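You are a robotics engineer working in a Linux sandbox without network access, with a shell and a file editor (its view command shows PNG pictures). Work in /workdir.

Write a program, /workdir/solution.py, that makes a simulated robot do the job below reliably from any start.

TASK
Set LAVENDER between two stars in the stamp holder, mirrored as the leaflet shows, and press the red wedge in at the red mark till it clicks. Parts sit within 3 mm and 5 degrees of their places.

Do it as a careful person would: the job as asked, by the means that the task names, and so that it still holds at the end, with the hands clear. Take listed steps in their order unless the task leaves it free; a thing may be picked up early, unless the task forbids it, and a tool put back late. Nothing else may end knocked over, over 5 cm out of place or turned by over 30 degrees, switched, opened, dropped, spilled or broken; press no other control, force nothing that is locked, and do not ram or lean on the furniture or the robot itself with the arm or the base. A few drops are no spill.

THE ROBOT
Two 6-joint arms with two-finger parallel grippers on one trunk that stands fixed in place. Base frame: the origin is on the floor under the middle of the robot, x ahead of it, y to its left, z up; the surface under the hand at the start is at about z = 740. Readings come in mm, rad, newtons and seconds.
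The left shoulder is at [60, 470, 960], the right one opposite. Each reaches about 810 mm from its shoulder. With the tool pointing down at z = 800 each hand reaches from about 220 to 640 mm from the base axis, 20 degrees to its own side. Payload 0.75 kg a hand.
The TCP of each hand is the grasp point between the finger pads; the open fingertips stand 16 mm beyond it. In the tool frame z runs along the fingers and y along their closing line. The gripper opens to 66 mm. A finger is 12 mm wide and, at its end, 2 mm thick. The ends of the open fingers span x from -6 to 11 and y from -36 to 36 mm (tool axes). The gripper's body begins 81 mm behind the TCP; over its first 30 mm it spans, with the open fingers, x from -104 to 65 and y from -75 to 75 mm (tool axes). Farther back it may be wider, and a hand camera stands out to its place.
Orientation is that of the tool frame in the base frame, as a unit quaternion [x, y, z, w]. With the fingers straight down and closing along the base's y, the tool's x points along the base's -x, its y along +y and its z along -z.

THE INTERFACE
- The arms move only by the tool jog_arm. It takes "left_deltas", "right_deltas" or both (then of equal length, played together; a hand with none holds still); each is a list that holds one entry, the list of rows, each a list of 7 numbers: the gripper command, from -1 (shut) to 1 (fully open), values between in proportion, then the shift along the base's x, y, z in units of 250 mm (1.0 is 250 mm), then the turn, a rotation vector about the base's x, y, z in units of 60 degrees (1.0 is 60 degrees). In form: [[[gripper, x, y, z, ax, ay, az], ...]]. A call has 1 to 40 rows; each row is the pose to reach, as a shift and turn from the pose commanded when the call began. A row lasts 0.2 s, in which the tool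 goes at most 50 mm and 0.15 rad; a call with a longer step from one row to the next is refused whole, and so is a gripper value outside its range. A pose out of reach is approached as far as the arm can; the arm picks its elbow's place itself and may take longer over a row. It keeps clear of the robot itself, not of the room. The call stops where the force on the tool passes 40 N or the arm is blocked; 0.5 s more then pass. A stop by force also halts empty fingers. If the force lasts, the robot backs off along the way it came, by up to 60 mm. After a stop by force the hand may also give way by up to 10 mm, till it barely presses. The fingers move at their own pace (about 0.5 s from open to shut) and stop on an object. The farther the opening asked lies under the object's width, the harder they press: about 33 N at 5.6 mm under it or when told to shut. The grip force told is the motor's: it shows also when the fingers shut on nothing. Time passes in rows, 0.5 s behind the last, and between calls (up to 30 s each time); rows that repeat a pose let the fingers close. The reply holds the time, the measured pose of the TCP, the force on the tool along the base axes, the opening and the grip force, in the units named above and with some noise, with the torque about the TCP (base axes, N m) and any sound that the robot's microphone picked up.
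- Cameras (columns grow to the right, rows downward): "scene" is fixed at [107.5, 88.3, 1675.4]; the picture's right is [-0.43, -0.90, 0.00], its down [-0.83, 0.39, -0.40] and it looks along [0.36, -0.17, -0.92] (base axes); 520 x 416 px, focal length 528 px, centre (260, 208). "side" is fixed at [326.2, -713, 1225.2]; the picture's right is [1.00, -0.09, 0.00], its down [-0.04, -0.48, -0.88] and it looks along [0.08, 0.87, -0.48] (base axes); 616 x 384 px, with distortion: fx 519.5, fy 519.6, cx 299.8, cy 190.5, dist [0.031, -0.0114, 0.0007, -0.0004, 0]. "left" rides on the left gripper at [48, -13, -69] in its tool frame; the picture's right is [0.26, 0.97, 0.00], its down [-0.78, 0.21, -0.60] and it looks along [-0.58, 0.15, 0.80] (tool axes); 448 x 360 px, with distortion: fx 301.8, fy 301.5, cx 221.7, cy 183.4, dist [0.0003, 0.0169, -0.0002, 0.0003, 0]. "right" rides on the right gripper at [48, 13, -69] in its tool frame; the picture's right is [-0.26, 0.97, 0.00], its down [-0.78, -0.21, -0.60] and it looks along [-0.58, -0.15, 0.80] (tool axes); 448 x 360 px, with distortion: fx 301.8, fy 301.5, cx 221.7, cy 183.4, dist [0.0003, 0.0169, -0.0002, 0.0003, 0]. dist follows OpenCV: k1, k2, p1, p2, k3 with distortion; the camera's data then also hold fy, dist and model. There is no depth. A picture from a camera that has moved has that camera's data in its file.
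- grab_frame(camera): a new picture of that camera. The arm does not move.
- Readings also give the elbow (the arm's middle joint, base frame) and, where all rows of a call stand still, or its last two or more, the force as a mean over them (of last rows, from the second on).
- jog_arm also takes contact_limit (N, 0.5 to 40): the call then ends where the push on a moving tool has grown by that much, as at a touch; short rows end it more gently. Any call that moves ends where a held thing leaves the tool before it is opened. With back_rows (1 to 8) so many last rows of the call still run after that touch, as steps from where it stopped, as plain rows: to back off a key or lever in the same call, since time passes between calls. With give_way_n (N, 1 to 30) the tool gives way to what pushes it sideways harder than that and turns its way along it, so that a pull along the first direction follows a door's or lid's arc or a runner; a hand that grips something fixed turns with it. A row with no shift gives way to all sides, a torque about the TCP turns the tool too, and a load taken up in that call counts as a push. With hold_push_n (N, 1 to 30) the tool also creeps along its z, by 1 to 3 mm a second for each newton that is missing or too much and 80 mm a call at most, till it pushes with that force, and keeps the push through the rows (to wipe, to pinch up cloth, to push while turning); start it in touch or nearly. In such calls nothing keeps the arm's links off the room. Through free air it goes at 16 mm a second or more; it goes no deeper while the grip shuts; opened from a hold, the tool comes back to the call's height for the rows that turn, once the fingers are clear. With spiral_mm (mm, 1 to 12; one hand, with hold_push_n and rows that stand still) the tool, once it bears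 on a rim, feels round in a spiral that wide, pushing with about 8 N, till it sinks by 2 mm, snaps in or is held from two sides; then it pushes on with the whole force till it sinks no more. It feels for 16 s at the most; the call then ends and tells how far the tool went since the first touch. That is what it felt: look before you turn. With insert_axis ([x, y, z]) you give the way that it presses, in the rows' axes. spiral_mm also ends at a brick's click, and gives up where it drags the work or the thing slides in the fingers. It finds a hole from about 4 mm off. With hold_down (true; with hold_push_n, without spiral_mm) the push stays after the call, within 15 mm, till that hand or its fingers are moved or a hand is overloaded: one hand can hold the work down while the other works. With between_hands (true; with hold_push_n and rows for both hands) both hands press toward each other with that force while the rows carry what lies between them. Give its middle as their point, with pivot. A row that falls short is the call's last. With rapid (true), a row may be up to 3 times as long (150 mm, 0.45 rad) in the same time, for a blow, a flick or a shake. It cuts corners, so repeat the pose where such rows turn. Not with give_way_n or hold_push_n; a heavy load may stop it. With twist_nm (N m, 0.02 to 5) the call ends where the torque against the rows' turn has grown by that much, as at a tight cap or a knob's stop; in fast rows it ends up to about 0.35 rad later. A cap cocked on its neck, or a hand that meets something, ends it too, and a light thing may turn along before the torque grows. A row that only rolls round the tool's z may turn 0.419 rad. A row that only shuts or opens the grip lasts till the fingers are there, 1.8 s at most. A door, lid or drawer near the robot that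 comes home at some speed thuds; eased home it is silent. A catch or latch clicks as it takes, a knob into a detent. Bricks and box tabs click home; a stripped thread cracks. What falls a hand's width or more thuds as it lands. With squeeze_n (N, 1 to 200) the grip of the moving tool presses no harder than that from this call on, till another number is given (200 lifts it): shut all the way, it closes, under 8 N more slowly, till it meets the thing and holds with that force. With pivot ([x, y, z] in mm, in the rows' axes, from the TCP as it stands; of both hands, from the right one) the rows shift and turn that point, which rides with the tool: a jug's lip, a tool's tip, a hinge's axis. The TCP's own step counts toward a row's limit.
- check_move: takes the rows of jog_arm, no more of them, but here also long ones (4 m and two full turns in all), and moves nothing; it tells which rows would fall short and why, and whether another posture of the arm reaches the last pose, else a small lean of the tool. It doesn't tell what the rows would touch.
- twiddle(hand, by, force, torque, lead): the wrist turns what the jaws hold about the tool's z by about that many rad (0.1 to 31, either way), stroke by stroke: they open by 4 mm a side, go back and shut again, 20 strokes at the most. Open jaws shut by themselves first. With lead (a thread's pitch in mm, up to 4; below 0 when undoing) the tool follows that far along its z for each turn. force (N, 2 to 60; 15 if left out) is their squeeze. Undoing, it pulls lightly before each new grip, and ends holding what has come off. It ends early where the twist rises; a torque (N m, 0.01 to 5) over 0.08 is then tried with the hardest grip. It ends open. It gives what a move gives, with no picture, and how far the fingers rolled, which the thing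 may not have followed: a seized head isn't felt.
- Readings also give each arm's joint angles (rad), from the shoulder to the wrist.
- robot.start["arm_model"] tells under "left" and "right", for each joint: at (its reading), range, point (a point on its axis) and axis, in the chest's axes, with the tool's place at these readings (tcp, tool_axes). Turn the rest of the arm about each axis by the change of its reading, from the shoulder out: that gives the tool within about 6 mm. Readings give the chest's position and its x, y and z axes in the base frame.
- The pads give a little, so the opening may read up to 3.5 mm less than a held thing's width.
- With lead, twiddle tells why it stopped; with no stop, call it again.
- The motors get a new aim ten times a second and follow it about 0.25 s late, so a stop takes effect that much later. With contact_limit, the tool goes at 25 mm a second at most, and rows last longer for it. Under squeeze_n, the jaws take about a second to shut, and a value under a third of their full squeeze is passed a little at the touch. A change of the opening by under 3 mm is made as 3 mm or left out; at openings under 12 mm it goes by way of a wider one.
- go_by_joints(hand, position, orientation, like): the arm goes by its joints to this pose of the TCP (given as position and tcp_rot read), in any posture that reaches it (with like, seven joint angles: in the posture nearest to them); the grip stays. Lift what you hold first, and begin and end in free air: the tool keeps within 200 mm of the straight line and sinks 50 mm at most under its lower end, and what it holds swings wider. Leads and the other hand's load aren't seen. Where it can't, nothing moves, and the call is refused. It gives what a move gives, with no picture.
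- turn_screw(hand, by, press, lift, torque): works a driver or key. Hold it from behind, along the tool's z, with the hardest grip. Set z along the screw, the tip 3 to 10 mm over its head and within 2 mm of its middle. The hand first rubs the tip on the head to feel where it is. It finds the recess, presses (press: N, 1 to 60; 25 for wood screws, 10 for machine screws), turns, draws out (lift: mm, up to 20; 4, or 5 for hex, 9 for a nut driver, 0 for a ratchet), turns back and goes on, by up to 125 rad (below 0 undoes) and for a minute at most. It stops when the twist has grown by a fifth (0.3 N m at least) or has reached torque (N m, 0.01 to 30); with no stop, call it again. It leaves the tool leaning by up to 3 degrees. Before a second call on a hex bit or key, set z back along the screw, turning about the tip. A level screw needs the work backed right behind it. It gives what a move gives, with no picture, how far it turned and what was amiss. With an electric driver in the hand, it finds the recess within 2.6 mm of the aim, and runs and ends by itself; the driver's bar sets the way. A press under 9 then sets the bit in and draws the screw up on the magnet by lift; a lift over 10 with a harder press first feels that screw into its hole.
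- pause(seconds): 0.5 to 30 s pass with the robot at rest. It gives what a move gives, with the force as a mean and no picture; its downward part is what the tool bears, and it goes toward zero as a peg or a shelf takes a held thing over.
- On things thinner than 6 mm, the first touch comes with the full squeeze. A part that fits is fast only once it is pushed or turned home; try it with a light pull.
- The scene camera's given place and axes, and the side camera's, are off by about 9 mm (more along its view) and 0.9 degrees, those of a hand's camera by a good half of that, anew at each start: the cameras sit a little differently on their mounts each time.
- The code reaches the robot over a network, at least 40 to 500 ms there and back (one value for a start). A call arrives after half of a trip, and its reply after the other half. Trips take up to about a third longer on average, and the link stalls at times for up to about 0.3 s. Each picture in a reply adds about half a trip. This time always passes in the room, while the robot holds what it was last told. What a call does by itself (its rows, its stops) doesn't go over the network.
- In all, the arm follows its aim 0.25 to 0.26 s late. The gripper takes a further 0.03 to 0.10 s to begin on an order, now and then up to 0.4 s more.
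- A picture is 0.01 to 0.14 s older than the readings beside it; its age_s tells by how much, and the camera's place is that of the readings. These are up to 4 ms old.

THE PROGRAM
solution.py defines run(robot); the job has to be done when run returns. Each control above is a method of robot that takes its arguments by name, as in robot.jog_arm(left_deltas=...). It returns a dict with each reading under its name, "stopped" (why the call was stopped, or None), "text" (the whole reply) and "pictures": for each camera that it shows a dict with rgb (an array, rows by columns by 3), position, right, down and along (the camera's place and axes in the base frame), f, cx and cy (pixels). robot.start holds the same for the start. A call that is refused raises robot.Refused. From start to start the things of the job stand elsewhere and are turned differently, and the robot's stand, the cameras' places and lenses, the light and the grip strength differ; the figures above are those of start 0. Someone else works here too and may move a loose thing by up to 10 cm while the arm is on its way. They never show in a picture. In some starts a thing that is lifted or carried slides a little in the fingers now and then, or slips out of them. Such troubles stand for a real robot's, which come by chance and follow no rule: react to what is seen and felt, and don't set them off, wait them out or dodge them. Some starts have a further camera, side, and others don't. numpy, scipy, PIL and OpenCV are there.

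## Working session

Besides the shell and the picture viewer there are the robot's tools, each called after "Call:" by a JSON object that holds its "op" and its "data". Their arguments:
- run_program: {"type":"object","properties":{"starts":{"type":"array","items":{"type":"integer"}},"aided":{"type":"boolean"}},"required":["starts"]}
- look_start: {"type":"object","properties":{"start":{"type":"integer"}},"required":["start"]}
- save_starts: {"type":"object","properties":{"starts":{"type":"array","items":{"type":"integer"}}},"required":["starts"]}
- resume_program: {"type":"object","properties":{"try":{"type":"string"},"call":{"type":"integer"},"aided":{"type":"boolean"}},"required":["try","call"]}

Start 0 reads:
clock: 0.0
left_position: [339.2, 97.6, 1020.1]
left_tcp_rot: [0.003, 1.0, 0.009, -0.007]
left_wrist_force: [0.5, 0.0, 0.7]
left_ft_torque: [0.01, 0.02, 0.02]
left_width: 65.9
left_gripper_force: 0.0
left_joint angles: [0.927, 0.394, 0.0, 1.157, 0.002, 1.613, 0.922]
left_elbow: [162.1, 334.2, 1214.1]
right_position: [372.6, -187.2, 1020.8]
right_tcp_rot: [-0.003, 1.0, -0.007, -0.008]
right_wrist_force: [-0.7, 0.0, -0.1]
right_ft_torque: [0.0, 0.02, 0.0]
right_width: 65.9
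right_gripper_force: 0.0
right_joint angles: [0.735, 0.23, 0.0, 1.401, 0.002, 1.532, 0.73]
right_elbow: [154.0, -385.1, 1238.9]
chest position: [0.1, 0.1, 959.8]
chest axes: [[1.0, 0.0004, 0.0], [-0.0004, 1.0, 0.0], [0.0, 0.0, 1.0]]
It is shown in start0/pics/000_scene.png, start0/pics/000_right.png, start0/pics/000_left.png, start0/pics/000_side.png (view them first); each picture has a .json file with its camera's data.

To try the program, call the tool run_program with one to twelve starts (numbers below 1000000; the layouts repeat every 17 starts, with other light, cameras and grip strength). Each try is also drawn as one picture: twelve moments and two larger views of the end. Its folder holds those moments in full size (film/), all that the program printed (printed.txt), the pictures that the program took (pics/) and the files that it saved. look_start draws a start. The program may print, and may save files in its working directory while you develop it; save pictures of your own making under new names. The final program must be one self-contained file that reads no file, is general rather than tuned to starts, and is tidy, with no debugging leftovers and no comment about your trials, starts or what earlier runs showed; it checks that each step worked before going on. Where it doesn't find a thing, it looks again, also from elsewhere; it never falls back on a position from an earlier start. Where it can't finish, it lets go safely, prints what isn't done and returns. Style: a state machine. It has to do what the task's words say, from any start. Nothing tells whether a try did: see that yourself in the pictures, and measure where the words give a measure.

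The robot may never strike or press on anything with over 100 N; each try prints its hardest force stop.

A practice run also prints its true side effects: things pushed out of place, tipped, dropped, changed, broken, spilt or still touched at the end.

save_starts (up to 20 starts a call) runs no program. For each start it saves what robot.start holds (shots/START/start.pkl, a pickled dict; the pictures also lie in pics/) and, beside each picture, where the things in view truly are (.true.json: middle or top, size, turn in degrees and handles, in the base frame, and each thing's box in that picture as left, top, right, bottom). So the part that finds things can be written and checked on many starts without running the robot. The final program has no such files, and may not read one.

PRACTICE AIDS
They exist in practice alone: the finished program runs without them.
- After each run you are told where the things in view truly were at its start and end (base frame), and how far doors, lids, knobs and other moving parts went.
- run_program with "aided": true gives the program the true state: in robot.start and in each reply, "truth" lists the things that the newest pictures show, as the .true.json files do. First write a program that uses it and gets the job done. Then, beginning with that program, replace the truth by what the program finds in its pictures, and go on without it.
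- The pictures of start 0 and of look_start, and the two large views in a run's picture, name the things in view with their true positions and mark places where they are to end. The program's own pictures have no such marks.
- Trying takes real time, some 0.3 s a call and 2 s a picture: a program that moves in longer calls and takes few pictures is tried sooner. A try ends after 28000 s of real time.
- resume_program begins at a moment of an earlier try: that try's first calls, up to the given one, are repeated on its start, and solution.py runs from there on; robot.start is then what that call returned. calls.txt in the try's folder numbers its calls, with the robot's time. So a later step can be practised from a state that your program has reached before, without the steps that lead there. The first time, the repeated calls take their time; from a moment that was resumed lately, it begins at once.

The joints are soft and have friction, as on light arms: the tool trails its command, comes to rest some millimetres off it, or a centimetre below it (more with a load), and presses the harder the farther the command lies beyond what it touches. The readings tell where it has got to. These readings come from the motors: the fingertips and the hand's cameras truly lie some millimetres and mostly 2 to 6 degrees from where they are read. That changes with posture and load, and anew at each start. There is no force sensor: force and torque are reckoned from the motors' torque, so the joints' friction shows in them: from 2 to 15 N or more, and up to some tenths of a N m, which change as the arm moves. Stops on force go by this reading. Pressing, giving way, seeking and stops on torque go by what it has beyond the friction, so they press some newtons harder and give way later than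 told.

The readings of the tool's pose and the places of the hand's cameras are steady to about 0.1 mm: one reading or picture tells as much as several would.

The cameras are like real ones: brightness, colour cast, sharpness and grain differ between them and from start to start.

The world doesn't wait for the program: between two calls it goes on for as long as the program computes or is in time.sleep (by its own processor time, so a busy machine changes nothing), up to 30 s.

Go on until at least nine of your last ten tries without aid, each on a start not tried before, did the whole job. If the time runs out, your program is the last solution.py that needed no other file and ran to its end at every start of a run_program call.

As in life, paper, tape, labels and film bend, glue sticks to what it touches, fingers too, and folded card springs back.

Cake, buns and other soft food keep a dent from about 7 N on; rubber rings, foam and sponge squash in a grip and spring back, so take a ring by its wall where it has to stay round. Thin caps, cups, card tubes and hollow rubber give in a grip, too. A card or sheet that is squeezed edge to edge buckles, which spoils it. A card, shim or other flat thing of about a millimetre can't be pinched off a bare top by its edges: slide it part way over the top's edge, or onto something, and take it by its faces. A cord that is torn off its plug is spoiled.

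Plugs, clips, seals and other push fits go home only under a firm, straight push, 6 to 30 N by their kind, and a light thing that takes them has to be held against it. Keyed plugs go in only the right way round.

```bash
cd /workdir; ls -laR . | head -50; cat start0/pics/*.json; nproc; free -g; python3 -V
```

```text
.:
total 16
drwxr-xr-x  4 agent agent 4096 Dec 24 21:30 .
drwxr-xr-x 22 root  root  4096 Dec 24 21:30 ..
drwxr-xr-x  2 agent agent 4096 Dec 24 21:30 pics
drwxr-xr-x  3 agent agent 4096 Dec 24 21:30 start0

./pics:
total 8
drwxr-xr-x 2 agent agent 4096 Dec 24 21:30 .
drwxr-xr-x 4 agent agent 4096 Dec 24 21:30 ..

./start0:
total 12
drwxr-xr-x 3 agent agent 4096 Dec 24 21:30 .
drwxr-xr-x 4 agent agent 4096 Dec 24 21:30 ..
drwxr-xr-x 2 agent agent 4096 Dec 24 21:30 pics

./start0/pics:
total 1112
drwxr-xr-x 2 agent agent   4096 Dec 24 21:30 .
drwxr-xr-x 3 agent agent   4096 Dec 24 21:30 ..
-rw-r--r-- 1 agent agent    272 Jan  1  1970 000_left.json
-rw-r--r-- 1 agent agent 206517 Jan  1  1970 000_left.png
-rw-r--r-- 1 agent agent    274 Jan  1  1970 000_right.json
-rw-r--r-- 1 agent agent 237605 Jan  1  1970 000_right.png
-rw-r--r-- 1 agent agent    196 Jan  1  1970 000_scene.json
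-rw-r--r-- 1 agent agent 304427 Jan  1  1970 000_scene.png
-rw-r--r-- 1 agent agent    273 Jan  1  1970 000_side.json
-rw-r--r-- 1 agent agent 355884 Jan  1  1970 000_side.png
{"position": [292.5, 84.4, 1090.7], "right": [-0.2525, 0.9674, 0.0205], "down": [0.785, 0.1926, 0.5887], "along": [0.5656, 0.1647, -0.8081], "f": 301.8, "cx": 221.7, "cy": 183.4, "fy": 301.5, "dist": [0.0003, 0.0169, -0.0002, 0.0003, 0], "model": "radial", "age_s": 0.093}{"position": [326.0, -173.9, 1092.0], "right": [0.2497, 0.9682, -0.0184], "down": [0.7872, -0.1919, 0.5862], "along": [0.564, -0.1608, -0.81], "f": 301.8, "cx": 221.7, "cy": 183.4, "fy": 301.5, "dist": [0.0003, 0.0169, -0.0002, 0.0003, 0], "model": "radial", "age_s": 0.087}{"position": [107.5, 88.3, 1675.4], "right": [-0.4269, -0.9043, 0.0], "down": [-0.8306, 0.3922, -0.3954], "along": [0.3575, -0.1688, -0.9185], "f": 527.6, "cx": 260.0, "cy": 208.0, "age_s": 0.077}{"position": [326.2, -713.0, 1225.2], "right": [0.9963, -0.0857, 0.0], "down": [-0.041, -0.4769, -0.878], "along": [0.0753, 0.8747, -0.4787], "f": 519.5, "cx": 299.8, "cy": 190.5, "fy": 519.6, "dist": [0.031, -0.0114, 0.0007, -0.0004, 0], "model": "radial", "age_s": 0.068}2
               total        used        free      shared  buff/cache   available
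Mem:               3           0           3           0           0           3
Swap:              0           0           0
Python 3.13.15
```

View /workdir/start0/pics/000_scene.png

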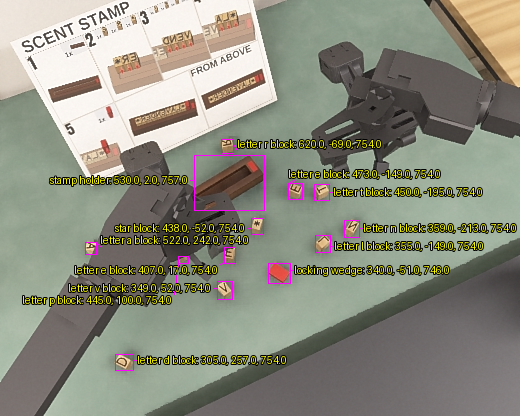

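View /workdir/start0/pics/000_right.png

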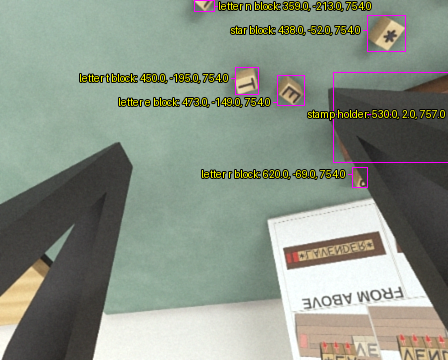

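View /workdir/start0/pics/000_left.png

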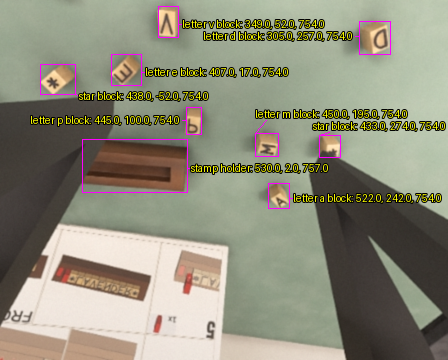

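View /workdir/start0/pics/000_side.png

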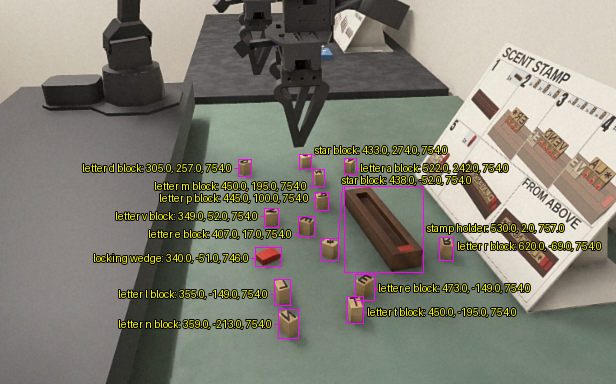

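Call:
{"op": "save_starts", "data": {"starts": [0,1,2,3,4,5,6,7,8,9,10,11,12,13,14,15,16]}}

```text
shots/0: start.pkl, pics/000_scene.true.json, pics/000_right.true.json, pics/000_left.true.json, pics/000_side.true.json
shots/1: start.pkl, pics/000_scene.true.json, pics/000_right.true.json, pics/000_left.true.json, pics/000_side.true.json
shots/2: start.pkl, pics/000_scene.true.json, pics/000_right.true.json, pics/000_left.true.json, pics/000_side.true.json
shots/3: start.pkl, pics/000_scene.true.json, pics/000_right.true.json, pics/000_left.true.json, pics/000_side.true.json
shots/4: start.pkl, pics/000_scene.true.json, pics/000_right.true.json, pics/000_left.true.json, pics/000_side.true.json
shots/5: start.pkl, pics/000_scene.true.json, pics/000_right.true.json, pics/000_left.true.json, pics/000_side.true.json
shots/6: start.pkl, pics/000_scene.true.json, pics/000_right.true.json, pics/000_left.true.json, pics/000_side.true.json
shots/7: start.pkl, pics/000_scene.true.json, pics/000_right.true.json, pics/000_left.true.json, pics/000_side.true.json
shots/8: start.pkl, pics/000_scene.true.json, pics/000_right.true.json, pics/000_left.true.json, pics/000_side.true.json
shots/9: start.pkl, pics/000_scene.true.json, pics/000_right.true.json, pics/000_left.true.json, pics/000_side.true.json
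shots/10: start.pkl, pics/000_scene.true.json, pics/000_right.true.json, pics/000_left.true.json, pics/000_side.true.json
shots/11: start.pkl, pics/000_scene.true.json, pics/000_right.true.json, pics/000_left.true.json, pics/000_side.true.json
shots/12: start.pkl, pics/000_scene.true.json, pics/000_right.true.json, pics/000_left.true.json, pics/000_side.true.json
shots/13: start.pkl, pics/000_scene.true.json, pics/000_right.true.json, pics/000_left.true.json, pics/000_side.true.json
shots/14: start.pkl, pics/000_scene.true.json, pics/000_right.true.json, pics/000_left.true.json, pics/000_side.true.json
shots/15: start.pkl, pics/000_scene.true.json, pics/000_right.true.json, pics/000_left.true.json, pics/000_side.true.json
shots/16: start.pkl, pics/000_scene.true.json, pics/000_right.true.json, pics/000_left.true.json, pics/000_side.true.json
```

```bash
cd /workdir; pip list 2>/dev/null; which gcc g++ cc; fc-list | head
```

```text
which: no gcc in (/usr/local/sbin:/usr/local/bin:/usr/sbin:/usr/bin:/sbin:/bin)
which: no g++ in (/usr/local/sbin:/usr/local/bin:/usr/sbin:/usr/bin:/sbin:/bin)
which: no cc in (/usr/local/sbin:/usr/local/bin:/usr/sbin:/usr/bin:/sbin:/bin)
bash: fc-list: command not found
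```

```bash
cd /workdir; mkdir -p v; cat > sheet.py <<'E'
import sys, cv2, numpy as np
def sheet(files, out, cols, scale=1.0):
    ims=[cv2.imread(f) for f in files]
    h=max(i.shape[0] for i in ims); w=max(i.shape[1] for i in ims)
    rows=(len(ims)+cols-1)//cols
    S=np.zeros((rows*h,cols*w,3),np.uint8)
    for k,i in enumerate(ims):
        S[k//cols*h:k//cols*h+i.shape[0],k%cols*w:k%cols*w+i.shape[1]]=i
    if scale!=1: S=cv2.resize(S,None,fx=scale,fy=scale,interpolation=cv2.INTER_CUBIC if scale>1 else cv2.INTER_AREA)
    cv2.imwrite(out,S)
if __name__=='__main__':
    sheet(sys.argv[4:],sys.argv[1],int(sys.argv[2]),float(sys.argv[3]))
E
ls shots/0/pics; python3 sheet.py v/a.png 3 1 shots/{0,1,2,3,4,5,6,7,8}/pics/000_scene.png; python3 sheet.py v/b.png 3 1 shots/{9,10,11,12,13,14,15,16}/pics/000_scene.png
python3 - <<'E'
import cv2
i=cv2.imread('shots/0/pics/000_scene.png')[0:220,0:300]
cv2.imwrite('v/c.png',cv2.resize(i,None,fx=4,fy=4,interpolation=cv2.INTER_CUBIC))
E
```

```text
000_left.json
000_left.png
000_left.true.json
000_right.json
000_right.png
000_right.true.json
000_scene.json
000_scene.png
000_scene.true.json
000_side.json
000_side.png
000_side.true.json
```

View /workdir/v/a.png

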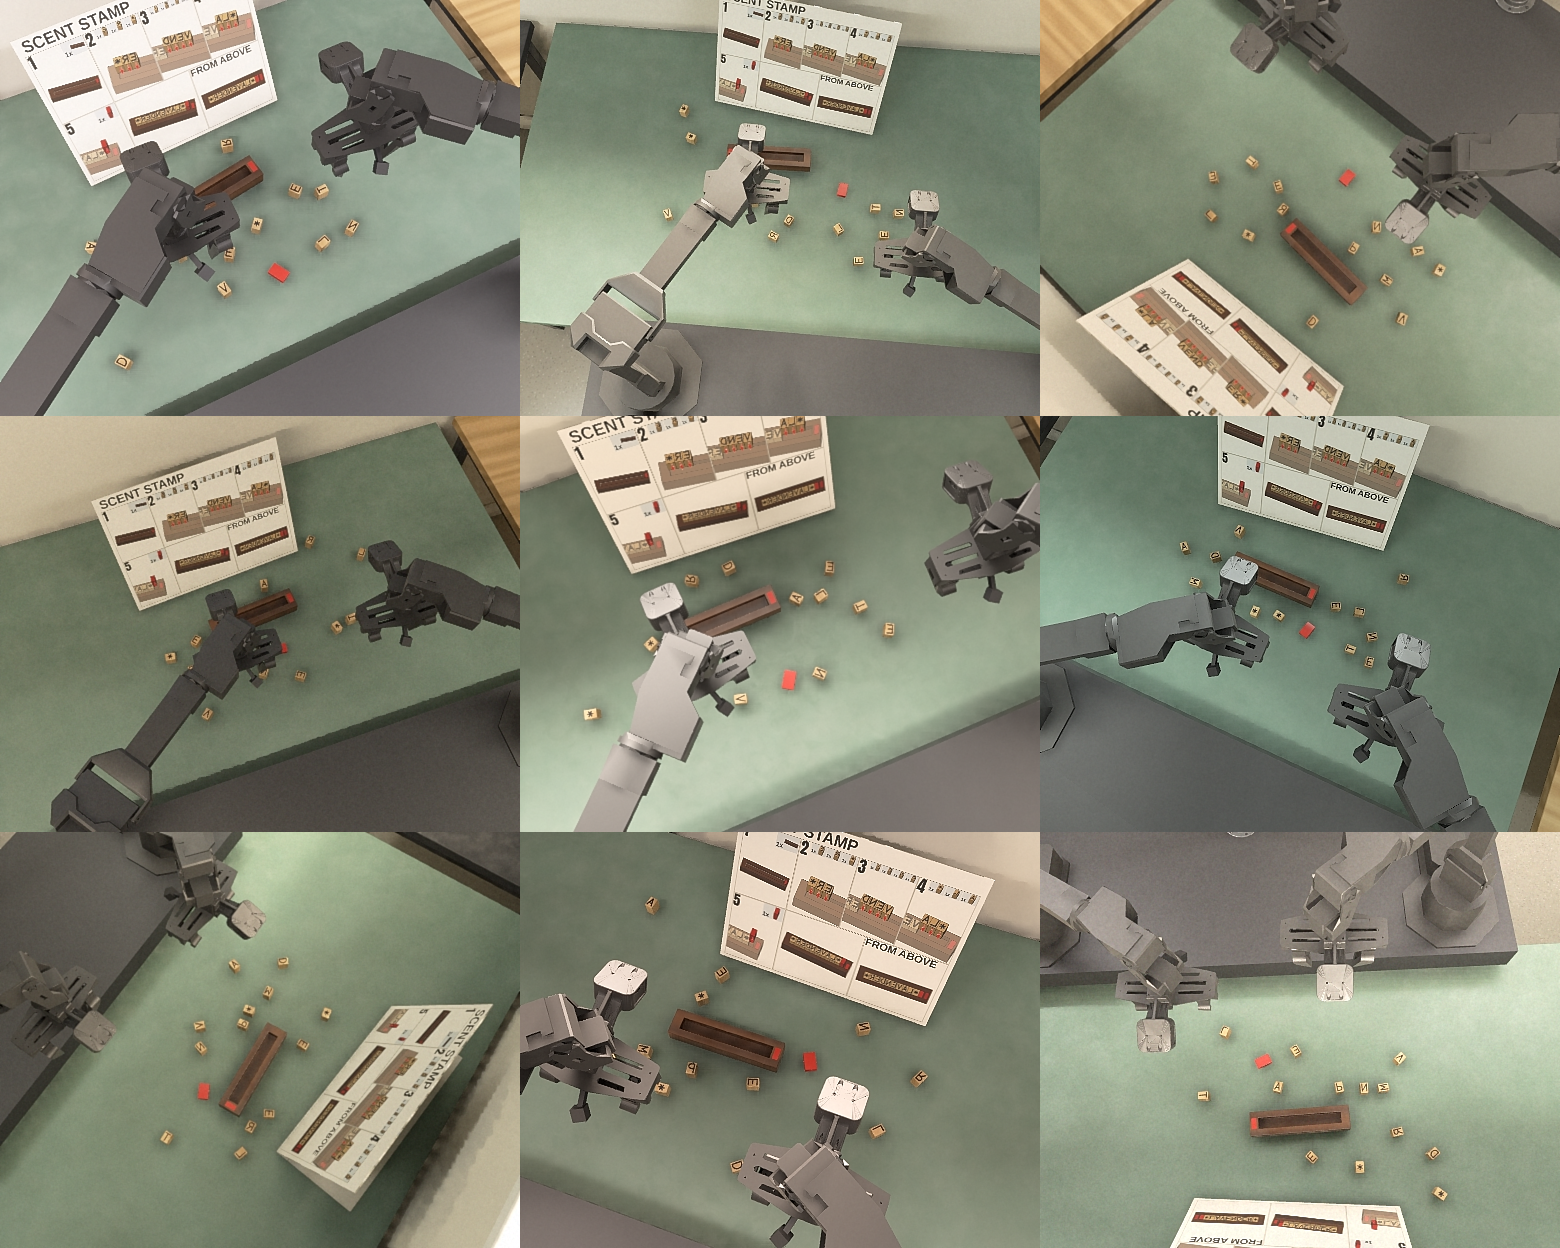

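View /workdir/v/c.png

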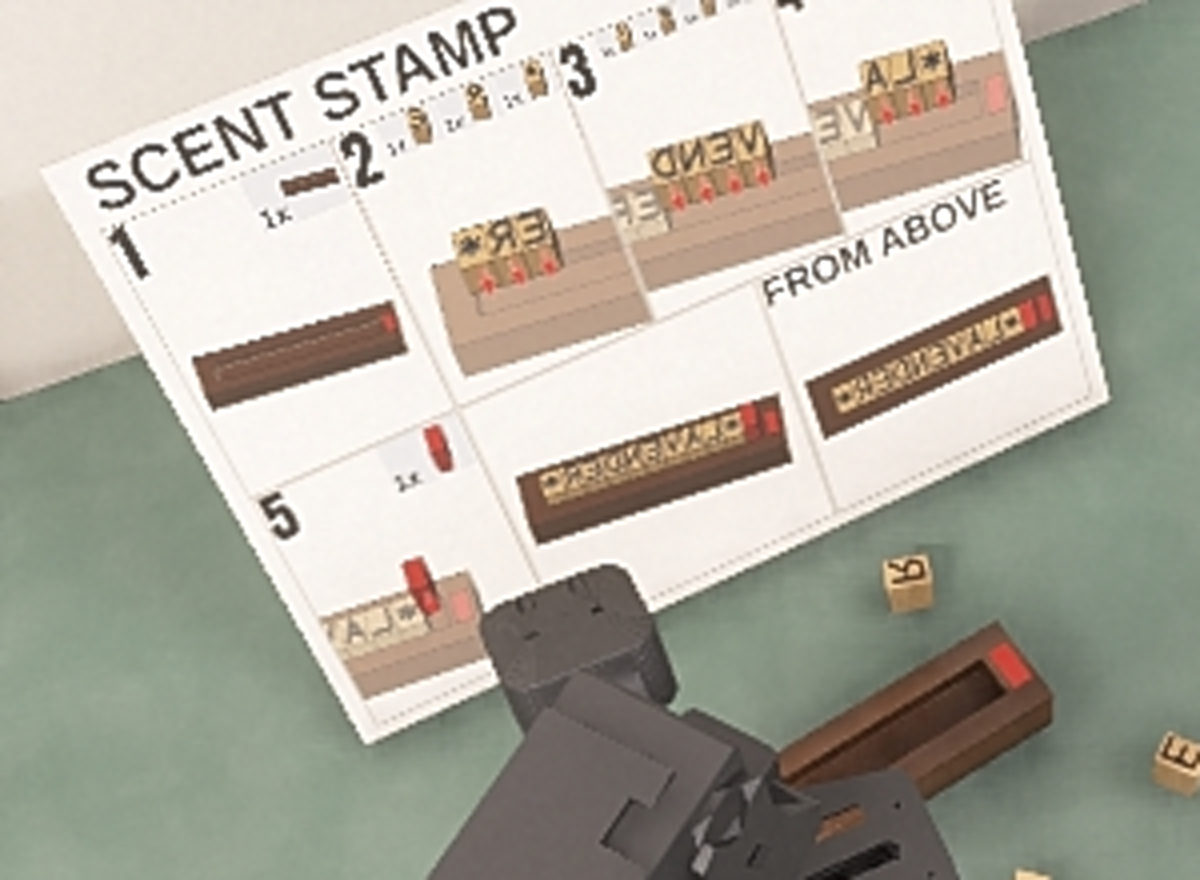

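```bash
cd /workdir; python3 - <<'E'
import json,pickle,glob,numpy as np
for s in range(17):
    T={}
    for f in glob.glob(f'shots/{s}/pics/*.true.json'):
        for t in json.load(open(f))['things']:
            T[(t['name'],tuple(t['centre']))]=t
    d=pickle.load(open(f'shots/{s}/start.pkl','rb'))
    print(s,len(T),list(d['pictures']),d['left_position'],d['right_position'],d['chest position'],d['pictures']['scene']['position'],d['pictures']['scene']['rgb'].shape, d['pictures']['scene']['f'], d['pictures']['left']['f'],d['pictures']['left']['rgb'].shape, d['arm_model']['left']['point'][1])
    print('   ','; '.join(f"{t['name'].replace('letter ','').replace(' block','')} {t['centre'][0]:.0f},{t['centre'][1]:.0f},{t['centre'][2]:.0f} y{t['yaw']:.0f}"+(f" t{t['tilt']}" if t['tilt'] else '') for t in T.values()))
    print('   ',set(tuple(t['size']) for t in T.values()), set(k for t in T.values() for k in t))
E
```

```text
0 15 ['scene', 'right', 'left', 'side'] [339.2, 97.6, 1020.1] [372.6, -187.2, 1020.8] [0.1, 0.1, 959.8] [ 107.5   88.3 1675.4] (416, 520, 3) 527.6 301.8 (360, 448, 3) [60.0, 470.0, 0.0]
    stamp holder 530,2,757 y-80; star 438,-52,754 y51; r 620,-69,754 y168; e 473,-149,754 y131; d 305,257,754 y131; n 359,-213,754 y34; e 407,17,754 y56; v 349,52,754 y-79; a 522,242,754 y146; l 355,-149,754 y16; star 433,274,754 y109; locking wedge 340,-51,746 y31 t90; t 450,-195,754 y2; p 445,100,754 y-81; m 450,195,754 y-173
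    {(16.0, 22.0, 28.0), (12.0, 22.0, 34.0), (210.0, 50.0, 34.0)} {'foot_top_z', 'yaw', 'size', 'tilt', 'name', 'box', 'centre'}
1 15 ['scene', 'right', 'left', 'side'] [385.0, 286.9, 1043.2] [286.7, -24.4, 1048.7] [-0.2, -0.1, 960.1] [  37.   187.3 2081.5] (416, 520, 3) 571.5 301.8 (360, 448, 3) [60.0, 470.0, 0.0]
    stamp holder 612,276,757 y91; star 728,506,754 y-108; r 408,246,754 y-23; e 364,41,754 y-175; d 451,213,754 y-119; n 491,-52,754 y5; e 433,-18,754 y-178; v 443,507,754 y-63; a 456,372,754 y-85; l 439,92,754 y-54; star 651,477,754 y162; locking wedge 545,86,746 y-9 t90; p 495,300,754 y-81; m 500,395,754 y-173; t 500,5,754 y2
    {(16.0, 22.0, 28.0), (12.0, 22.0, 34.0), (210.0, 50.0, 34.0)} {'foot_top_z', 'yaw', 'size', 'tilt', 'name', 'box', 'centre'}
2 15 ['scene', 'right', 'left', 'side'] [330.8, 122.5, 980.5] [314.0, -162.5, 1061.0] [0.0, -0.2, 960.0] [ 599.3  108.4 1669.9] (416, 520, 3) 426.7 301.8 (360, 448, 3) [60.0, 470.0, 0.0]
    stamp holder 509,70,757 y-93; star 575,-86,754 y-164; r 484,-69,754 y93; e 452,-112,754 y-31; d 617,137,754 y-88; n 377,107,754 y-53; e 533,-235,754 y142; v 489,269,754 y-72; a 358,205,754 y53; l 599,-177,754 y-3; star 360,264,754 y-78; locking wedge 332,-14,746 y-178 t90; p 445,100,754 y-81; m 450,195,754 y-173; t 450,-195,754 y2
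    {(16.0, 22.0, 28.0), (12.0, 22.0, 34.0), (210.0, 50.0, 34.0)} {'foot_top_z', 'yaw', 'size', 'tilt', 'name', 'box', 'centre'}
3 16 ['scene', 'right', 'left', 'side'] [336.4, 108.7, 1002.0] [308.6, -172.9, 1062.7] [-0.1, 0.1, 960.0] [  27.3  157.7 2019.1] (416, 520, 3) 571.5 301.8 (360, 448, 3) [60.0, 470.0, 0.0]
    stamp holder 533,24,757 y-85; star 440,-154,754 y104; r 678,-175,754 y-135; e 356,-32,754 y-36; d 412,151,754 y-21; n 391,45,754 y53; e 514,170,754 y42; v 338,195,754 y41; a 600,-27,754 y-98; l 604,-283,754 y-127; star 494,238,754 y170; locking wedge 436,-9,746 y84 t90; p 445,100,754 y-81; m 450,195,754 y-173; t 450,-195,754 y2; stamp leaflet 749,77,873 y-86
    {(16.0, 22.0, 28.0), (420.0, 193.0, 265.0), (12.0, 22.0, 34.0), (210.0, 50.0, 34.0)} {'foot_top_z', 'yaw', 'size', 'tilt', 'name', 'box', 'centre'}
4 16 ['scene', 'right', 'left', 'side'] [388.6, 150.8, 979.6] [396.1, -240.6, 1000.2] [0.0, 0.1, 960.1] [ 288.8   86.  1720.3] (416, 520, 3) 523.1 301.8 (360, 448, 3) [60.0, 470.0, 0.0]
    stamp holder 524,100,757 y-89; star 531,242,754 y23; r 619,131,754 y150; e 389,-176,754 y-119; d 616,56,754 y6; n 363,-25,754 y-44; e 542,-122,754 y-118; v 374,125,754 y165; a 510,-40,754 y-50; l 497,-85,754 y12; star 451,384,754 y-12; locking wedge 374,31,746 y148 t90; p 445,150,754 y-81; m 450,245,754 y-173; t 450,-145,754 y2; stamp leaflet 764,19,873 y-93
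    {(16.0, 22.0, 28.0), (420.0, 193.0, 265.0), (12.0, 22.0, 34.0), (210.0, 50.0, 34.0)} {'foot_top_z', 'yaw', 'size', 'tilt', 'name', 'box', 'centre'}
5 15 ['scene', 'right', 'left', 'side'] [335.7, 109.6, 991.4] [315.3, -160.2, 1027.9] [-0.0, 0.0, 960.0] [ 270.9  -65.5 1703.4] (416, 520, 3) 421.9 301.8 (360, 448, 3) [60.0, 470.0, 0.0]
    stamp holder 530,130,757 y-90; star 443,138,754 y-88; r 654,-145,754 y-167; e 529,-27,754 y27; d 527,281,754 y-139; n 496,-129,754 y-146; e 440,-145,754 y99; v 608,256,754 y84; a 517,357,754 y-48; l 538,-81,754 y13; star 456,83,754 y-11; locking wedge 453,12,746 y-15 t90; p 445,200,754 y-81; t 450,-95,754 y2; m 450,295,754 y-173
    {(16.0, 22.0, 28.0), (12.0, 22.0, 34.0), (210.0, 50.0, 34.0)} {'foot_top_z', 'yaw', 'size', 'tilt', 'name', 'box', 'centre'}
6 15 ['scene', 'right', 'left', 'side'] [346.1, 235.2, 1049.7] [283.1, -52.6, 1066.5] [-0.2, 0.1, 960.1] [ 703.3 -132.5 1973.2] (416, 520, 3) 571.5 301.8 (360, 448, 3) [60.0, 470.0, 0.0]
    stamp holder 521,127,757 y-87; star 438,235,754 y102; r 584,19,754 y6; e 602,63,754 y120; d 438,377,754 y132; n 398,104,754 y75; e 581,233,754 y91; v 367,144,754 y137; a 349,309,754 y74; l 598,-38,754 y-16; star 587,323,754 y-168; locking wedge 456,30,746 y118 t90; p 445,200,754 y-81; m 450,295,754 y-173; t 450,-95,754 y2
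    {(16.0, 22.0, 28.0), (12.0, 22.0, 34.0), (210.0, 50.0, 34.0)} {'foot_top_z', 'yaw', 'size', 'tilt', 'name', 'box', 'centre'}
7 15 ['scene', 'right', 'left', 'side'] [314.8, 162.2, 1059.8] [267.3, -109.3, 1062.2] [0.0, 0.1, 960.0] [ 210.4  -92.8 1739.9] (416, 520, 3) 571.5 301.8 (360, 448, 3) [60.0, 470.0, 0.0]
    stamp holder 518,110,757 y-90; star 583,185,754 y41; r 564,-243,754 y62; e 642,167,754 y-123; d 311,12,754 y38; n 623,-120,754 y-149; e 456,37,754 y16; v 420,303,754 y-39; a 740,355,754 y-101; l 447,-197,754 y44; star 395,186,754 y-175; locking wedge 533,-46,746 y25 t90; p 445,150,754 y-81; m 450,245,754 y-173; t 450,-145,754 y2
    {(16.0, 22.0, 28.0), (12.0, 22.0, 34.0), (210.0, 50.0, 34.0)} {'foot_top_z', 'yaw', 'size', 'tilt', 'name', 'box', 'centre'}
8 15 ['scene', 'right', 'left', 'side'] [304.0, 181.4, 1073.1] [344.0, -75.4, 1009.7] [0.1, 0.1, 960.1] [ 637.3  138.7 1728.8] (416, 520, 3) 451.4 301.8 (360, 448, 3) [60.0, 470.0, 0.0]
    stamp holder 514,112,757 y-88; star 670,388,754 y140; r 545,315,754 y-168; e 358,109,754 y118; d 592,384,754 y38; n 449,253,754 y-90; e 589,134,754 y-46; v 386,337,754 y-142; a 438,68,754 y72; l 305,-50,754 y-114; star 613,231,754 y88; locking wedge 375,35,746 y-67 t90; t 450,-95,754 y2; p 445,200,754 y-81; m 450,295,754 y-173
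    {(16.0, 22.0, 28.0), (12.0, 22.0, 34.0), (210.0, 50.0, 34.0)} {'foot_top_z', 'yaw', 'size', 'tilt', 'name', 'box', 'centre'}
9 15 ['scene', 'right', 'left', 'side'] [338.2, 102.0, 1037.9] [358.2, -214.7, 1013.2] [0.0, -0.0, 959.9] [ 274.9   96.  1737.6] (416, 520, 3) 514.7 301.8 (360, 448, 3) [60.0, 470.0, 0.0]
    stamp holder 541,51,757 y-86; star 520,360,754 y-83; r 290,-15,754 y-8; e 603,-198,754 y61; d 476,5,754 y12; n 471,141,754 y22; e 393,-62,754 y44; v 374,55,754 y90; a 487,253,754 y-28; l 529,-152,754 y14; star 411,290,754 y5; locking wedge 462,-100,746 y-121 t90; t 450,-195,754 y2; p 445,100,754 y-81; m 450,195,754 y-173
    {(16.0, 22.0, 28.0), (12.0, 22.0, 34.0), (210.0, 50.0, 34.0)} {'foot_top_z', 'yaw', 'size', 'tilt', 'name', 'box', 'centre'}
10 15 ['scene', 'right', 'left', 'side'] [344.0, 237.8, 1045.3] [283.9, -51.0, 1043.2] [0.1, -0.1, 960.1] [ 516.7  -28.9 1698.4] (416, 520, 3) 527.8 301.8 (360, 448, 3) [60.0, 470.0, 0.0]
    stamp holder 530,180,757 y-90; star 507,452,754 y112; r 451,-152,754 y13; e 503,-81,754 y114; d 403,328,754 y79; n 531,13,754 y44; e 356,145,754 y-28; v 587,111,754 y-123; a 418,136,754 y136; l 423,8,754 y121; star 475,300,754 y-103; locking wedge 454,196,746 y178 t90; p 445,250,754 y-81; m 450,345,754 y-173; t 450,-45,754 y2
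    {(16.0, 22.0, 28.0), (12.0, 22.0, 34.0), (210.0, 50.0, 34.0)} {'foot_top_z', 'yaw', 'size', 'tilt', 'name', 'box', 'centre'}
11 15 ['scene', 'right', 'left', 'side'] [342.2, 89.0, 1031.7] [398.8, -195.0, 985.5] [0.1, 0.0, 960.0] [ 239.5  -25.7 1724. ] (416, 520, 3) 559.7 301.8 (360, 448, 3) [60.0, 470.0, 0.0]
    stamp holder 475,94,757 y1; star 491,260,754 y99; r 495,-121,754 y179; e 561,-11,754 y-5; d 570,189,754 y180; n 550,-135,754 y-127; e 534,-214,754 y46; v 492,29,754 y-85; a 477,187,754 y107; l 616,-107,754 y-142; star 382,-87,754 y-63; locking wedge 433,-29,757 y-64; t 450,-145,754 y2; p 445,150,754 y-81; m 450,245,754 y-173
    {(16.0, 22.0, 28.0), (12.0, 22.0, 34.0), (210.0, 50.0, 34.0)} {'foot_top_z', 'yaw', 'size', 'tilt', 'name', 'box', 'centre'}
12 15 ['scene', 'right', 'left', 'side'] [316.6, 158.7, 1063.1] [387.8, -152.2, 958.3] [0.1, -0.1, 960.1] [ -22.   207.1 1973. ] (416, 520, 3) 571.5 301.8 (360, 448, 3) [60.0, 470.0, 0.0]
    stamp holder 554,61,757 y89; star 470,9,754 y-61; r 541,302,754 y-104; e 401,-82,754 y-95; d 484,399,754 y-146; n 436,69,754 y-38; e 592,271,754 y-26; v 287,271,754 y176; a 507,340,754 y114; l 465,-37,754 y-81; star 343,140,754 y163; locking wedge 384,51,746 y46 t90; t 450,-95,754 y2; p 445,200,754 y-81; m 450,295,754 y-173
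    {(16.0, 22.0, 28.0), (12.0, 22.0, 34.0), (210.0, 50.0, 34.0)} {'foot_top_z', 'yaw', 'size', 'tilt', 'name', 'box', 'centre'}
13 16 ['scene', 'right', 'left', 'side'] [443.7, 300.4, 1001.8] [340.0, -92.2, 985.2] [0.0, 0.1, 960.0] [ 275.1  311.5 1715.6] (416, 520, 3) 533.1 301.8 (360, 448, 3) [60.0, 470.0, 0.0]
    stamp holder 517,173,757 y-92; star 361,207,754 y93; r 534,-129,754 y-35; e 363,134,754 y170; d 402,12,754 y-143; n 585,-14,754 y-26; e 580,142,754 y-25; v 452,119,754 y168; a 591,424,754 y81; l 439,-53,754 y171; star 299,197,754 y-75; locking wedge 478,28,757 y-39; m 450,295,754 y-173; t 450,-95,754 y2; p 445,200,754 y-81; stamp leaflet 777,177,873 y-96
    {(16.0, 22.0, 28.0), (420.0, 193.0, 265.0), (12.0, 22.0, 34.0), (210.0, 50.0, 34.0)} {'foot_top_z', 'yaw', 'size', 'tilt', 'name', 'box', 'centre'}
14 15 ['scene', 'right', 'left', 'side'] [412.3, 364.3, 1011.6] [279.5, -70.4, 1051.2] [-0.0, 0.0, 960.1] [  39.2   84.7 1701.6] (416, 520, 3) 427.6 301.8 (360, 448, 3) [60.0, 470.0, 0.0]
    stamp holder 530,130,757 y-90; star 501,353,754 y95; r 389,105,754 y87; e 619,153,754 y-85; d 382,-30,754 y1; n 421,-174,754 y36; e 472,144,754 y73; v 400,351,754 y-17; a 546,472,754 y-173; l 285,8,754 y117; star 595,277,754 y44; locking wedge 441,23,746 y-38 t90; m 450,295,754 y-173; p 445,200,754 y-81; t 450,-95,754 y2
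    {(16.0, 22.0, 28.0), (12.0, 22.0, 34.0), (210.0, 50.0, 34.0)} {'foot_top_z', 'yaw', 'size', 'tilt', 'name', 'box', 'centre'}
15 16 ['scene', 'right', 'left', 'side'] [335.7, 109.9, 1001.4] [391.7, -238.1, 999.3] [-0.1, -0.1, 960.1] [ 164.5  -89.6 1724.4] (416, 520, 3) 439.2 301.8 (360, 448, 3) [60.0, 470.0, 0.0]
    stamp holder 589,-107,757 y-101; star 436,-158,754 y-99; r 472,-75,754 y44; e 316,-72,754 y-102; d 458,-243,754 y179; n 359,-257,754 y-47; e 499,23,754 y68; v 514,-61,754 y102; a 541,173,754 y132; l 513,-153,754 y33; star 514,124,754 y-133; locking wedge 507,-200,746 y-155 t90; t 450,-295,754 y2; m 450,95,754 y-173; p 445,0,754 y-81; stamp leaflet 768,-95,873 y-90
    {(16.0, 22.0, 28.0), (420.0, 193.0, 265.0), (12.0, 22.0, 34.0), (210.0, 50.0, 34.0)} {'foot_top_z', 'yaw', 'size', 'tilt', 'name', 'box', 'centre'}
16 15 ['scene', 'right', 'left', 'side'] [310.0, 170.9, 1076.3] [282.8, -52.4, 956.7] [0.0, -0.1, 960.0] [ 320.1   -8.  1691.5] (416, 520, 3) 427.8 301.8 (360, 448, 3) [60.0, 470.0, 0.0]
    stamp holder 536,136,757 y-84; star 342,130,754 y60; r 547,-133,754 y-132; e 427,44,754 y68; d 601,282,754 y-159; n 616,-64,754 y-50; e 474,-25,754 y122; v 620,152,754 y150; a 604,221,754 y-161; l 437,87,754 y-153; star 471,132,754 y-49; locking wedge 391,231,746 y94 t90; t 450,-95,754 y2; p 445,200,754 y-81; m 450,295,754 y-173
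    {(16.0, 22.0, 28.0), (12.0, 22.0, 34.0), (210.0, 50.0, 34.0)} {'foot_top_z', 'yaw', 'size', 'tilt', 'name', 'box', 'centre'}
```

Call:
{"op": "look_start", "data": {"start": 7}}

```text
clock: 0.0
left_position: [314.8, 162.2, 1059.8]
left_tcp_rot: [0.002, 1.0, 0.008, -0.006]
left_wrist_force: [-1.4, 0.9, 0.8]
left_ft_torque: [0.05, 0.02, 0.03]
left_width: 66.0
left_gripper_force: 0.0
left_joint angles: [0.88, 0.15, 0.0, 1.381, 0.0, 1.632, 0.874]
left_elbow: [126.1, 390.1, 1247.8]
right_position: [267.3, -109.3, 1062.2]
right_tcp_rot: [-0.002, 1.0, -0.01, -0.005]
right_wrist_force: [0.7, 0.1, 2.1]
right_ft_torque: [-0.03, 0.02, 0.0]
right_width: 66.0
right_gripper_force: 0.1
right_joint angles: [1.049, 0.211, 0.0, 1.29, 0.0, 1.663, 1.044]
right_elbow: [120.0, -365.1, 1240.8]
chest position: [0.0, 0.1, 960.0]
chest axes: [[1.0, 0.0, 0.0], [0.0, 1.0, 0.0], [0.0, 0.0, 1.0]]
pictures: runs/002_start7/pics/000_scene.png, runs/002_start7/pics/000_right.png, runs/002_start7/pics/000_left.png, runs/002_start7/pics/000_side.png
```

```bash
cd /workdir; python3 sheet.py v/a.png 2 1.5 runs/002_start7/pics/000_{scene,side,left,right}.png; python3 sheet.py v/c.png 3 0.9 shots/{1,2,3,7,11,12,13,15,16}/pics/000_side.png
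```

```text
(no output)
```

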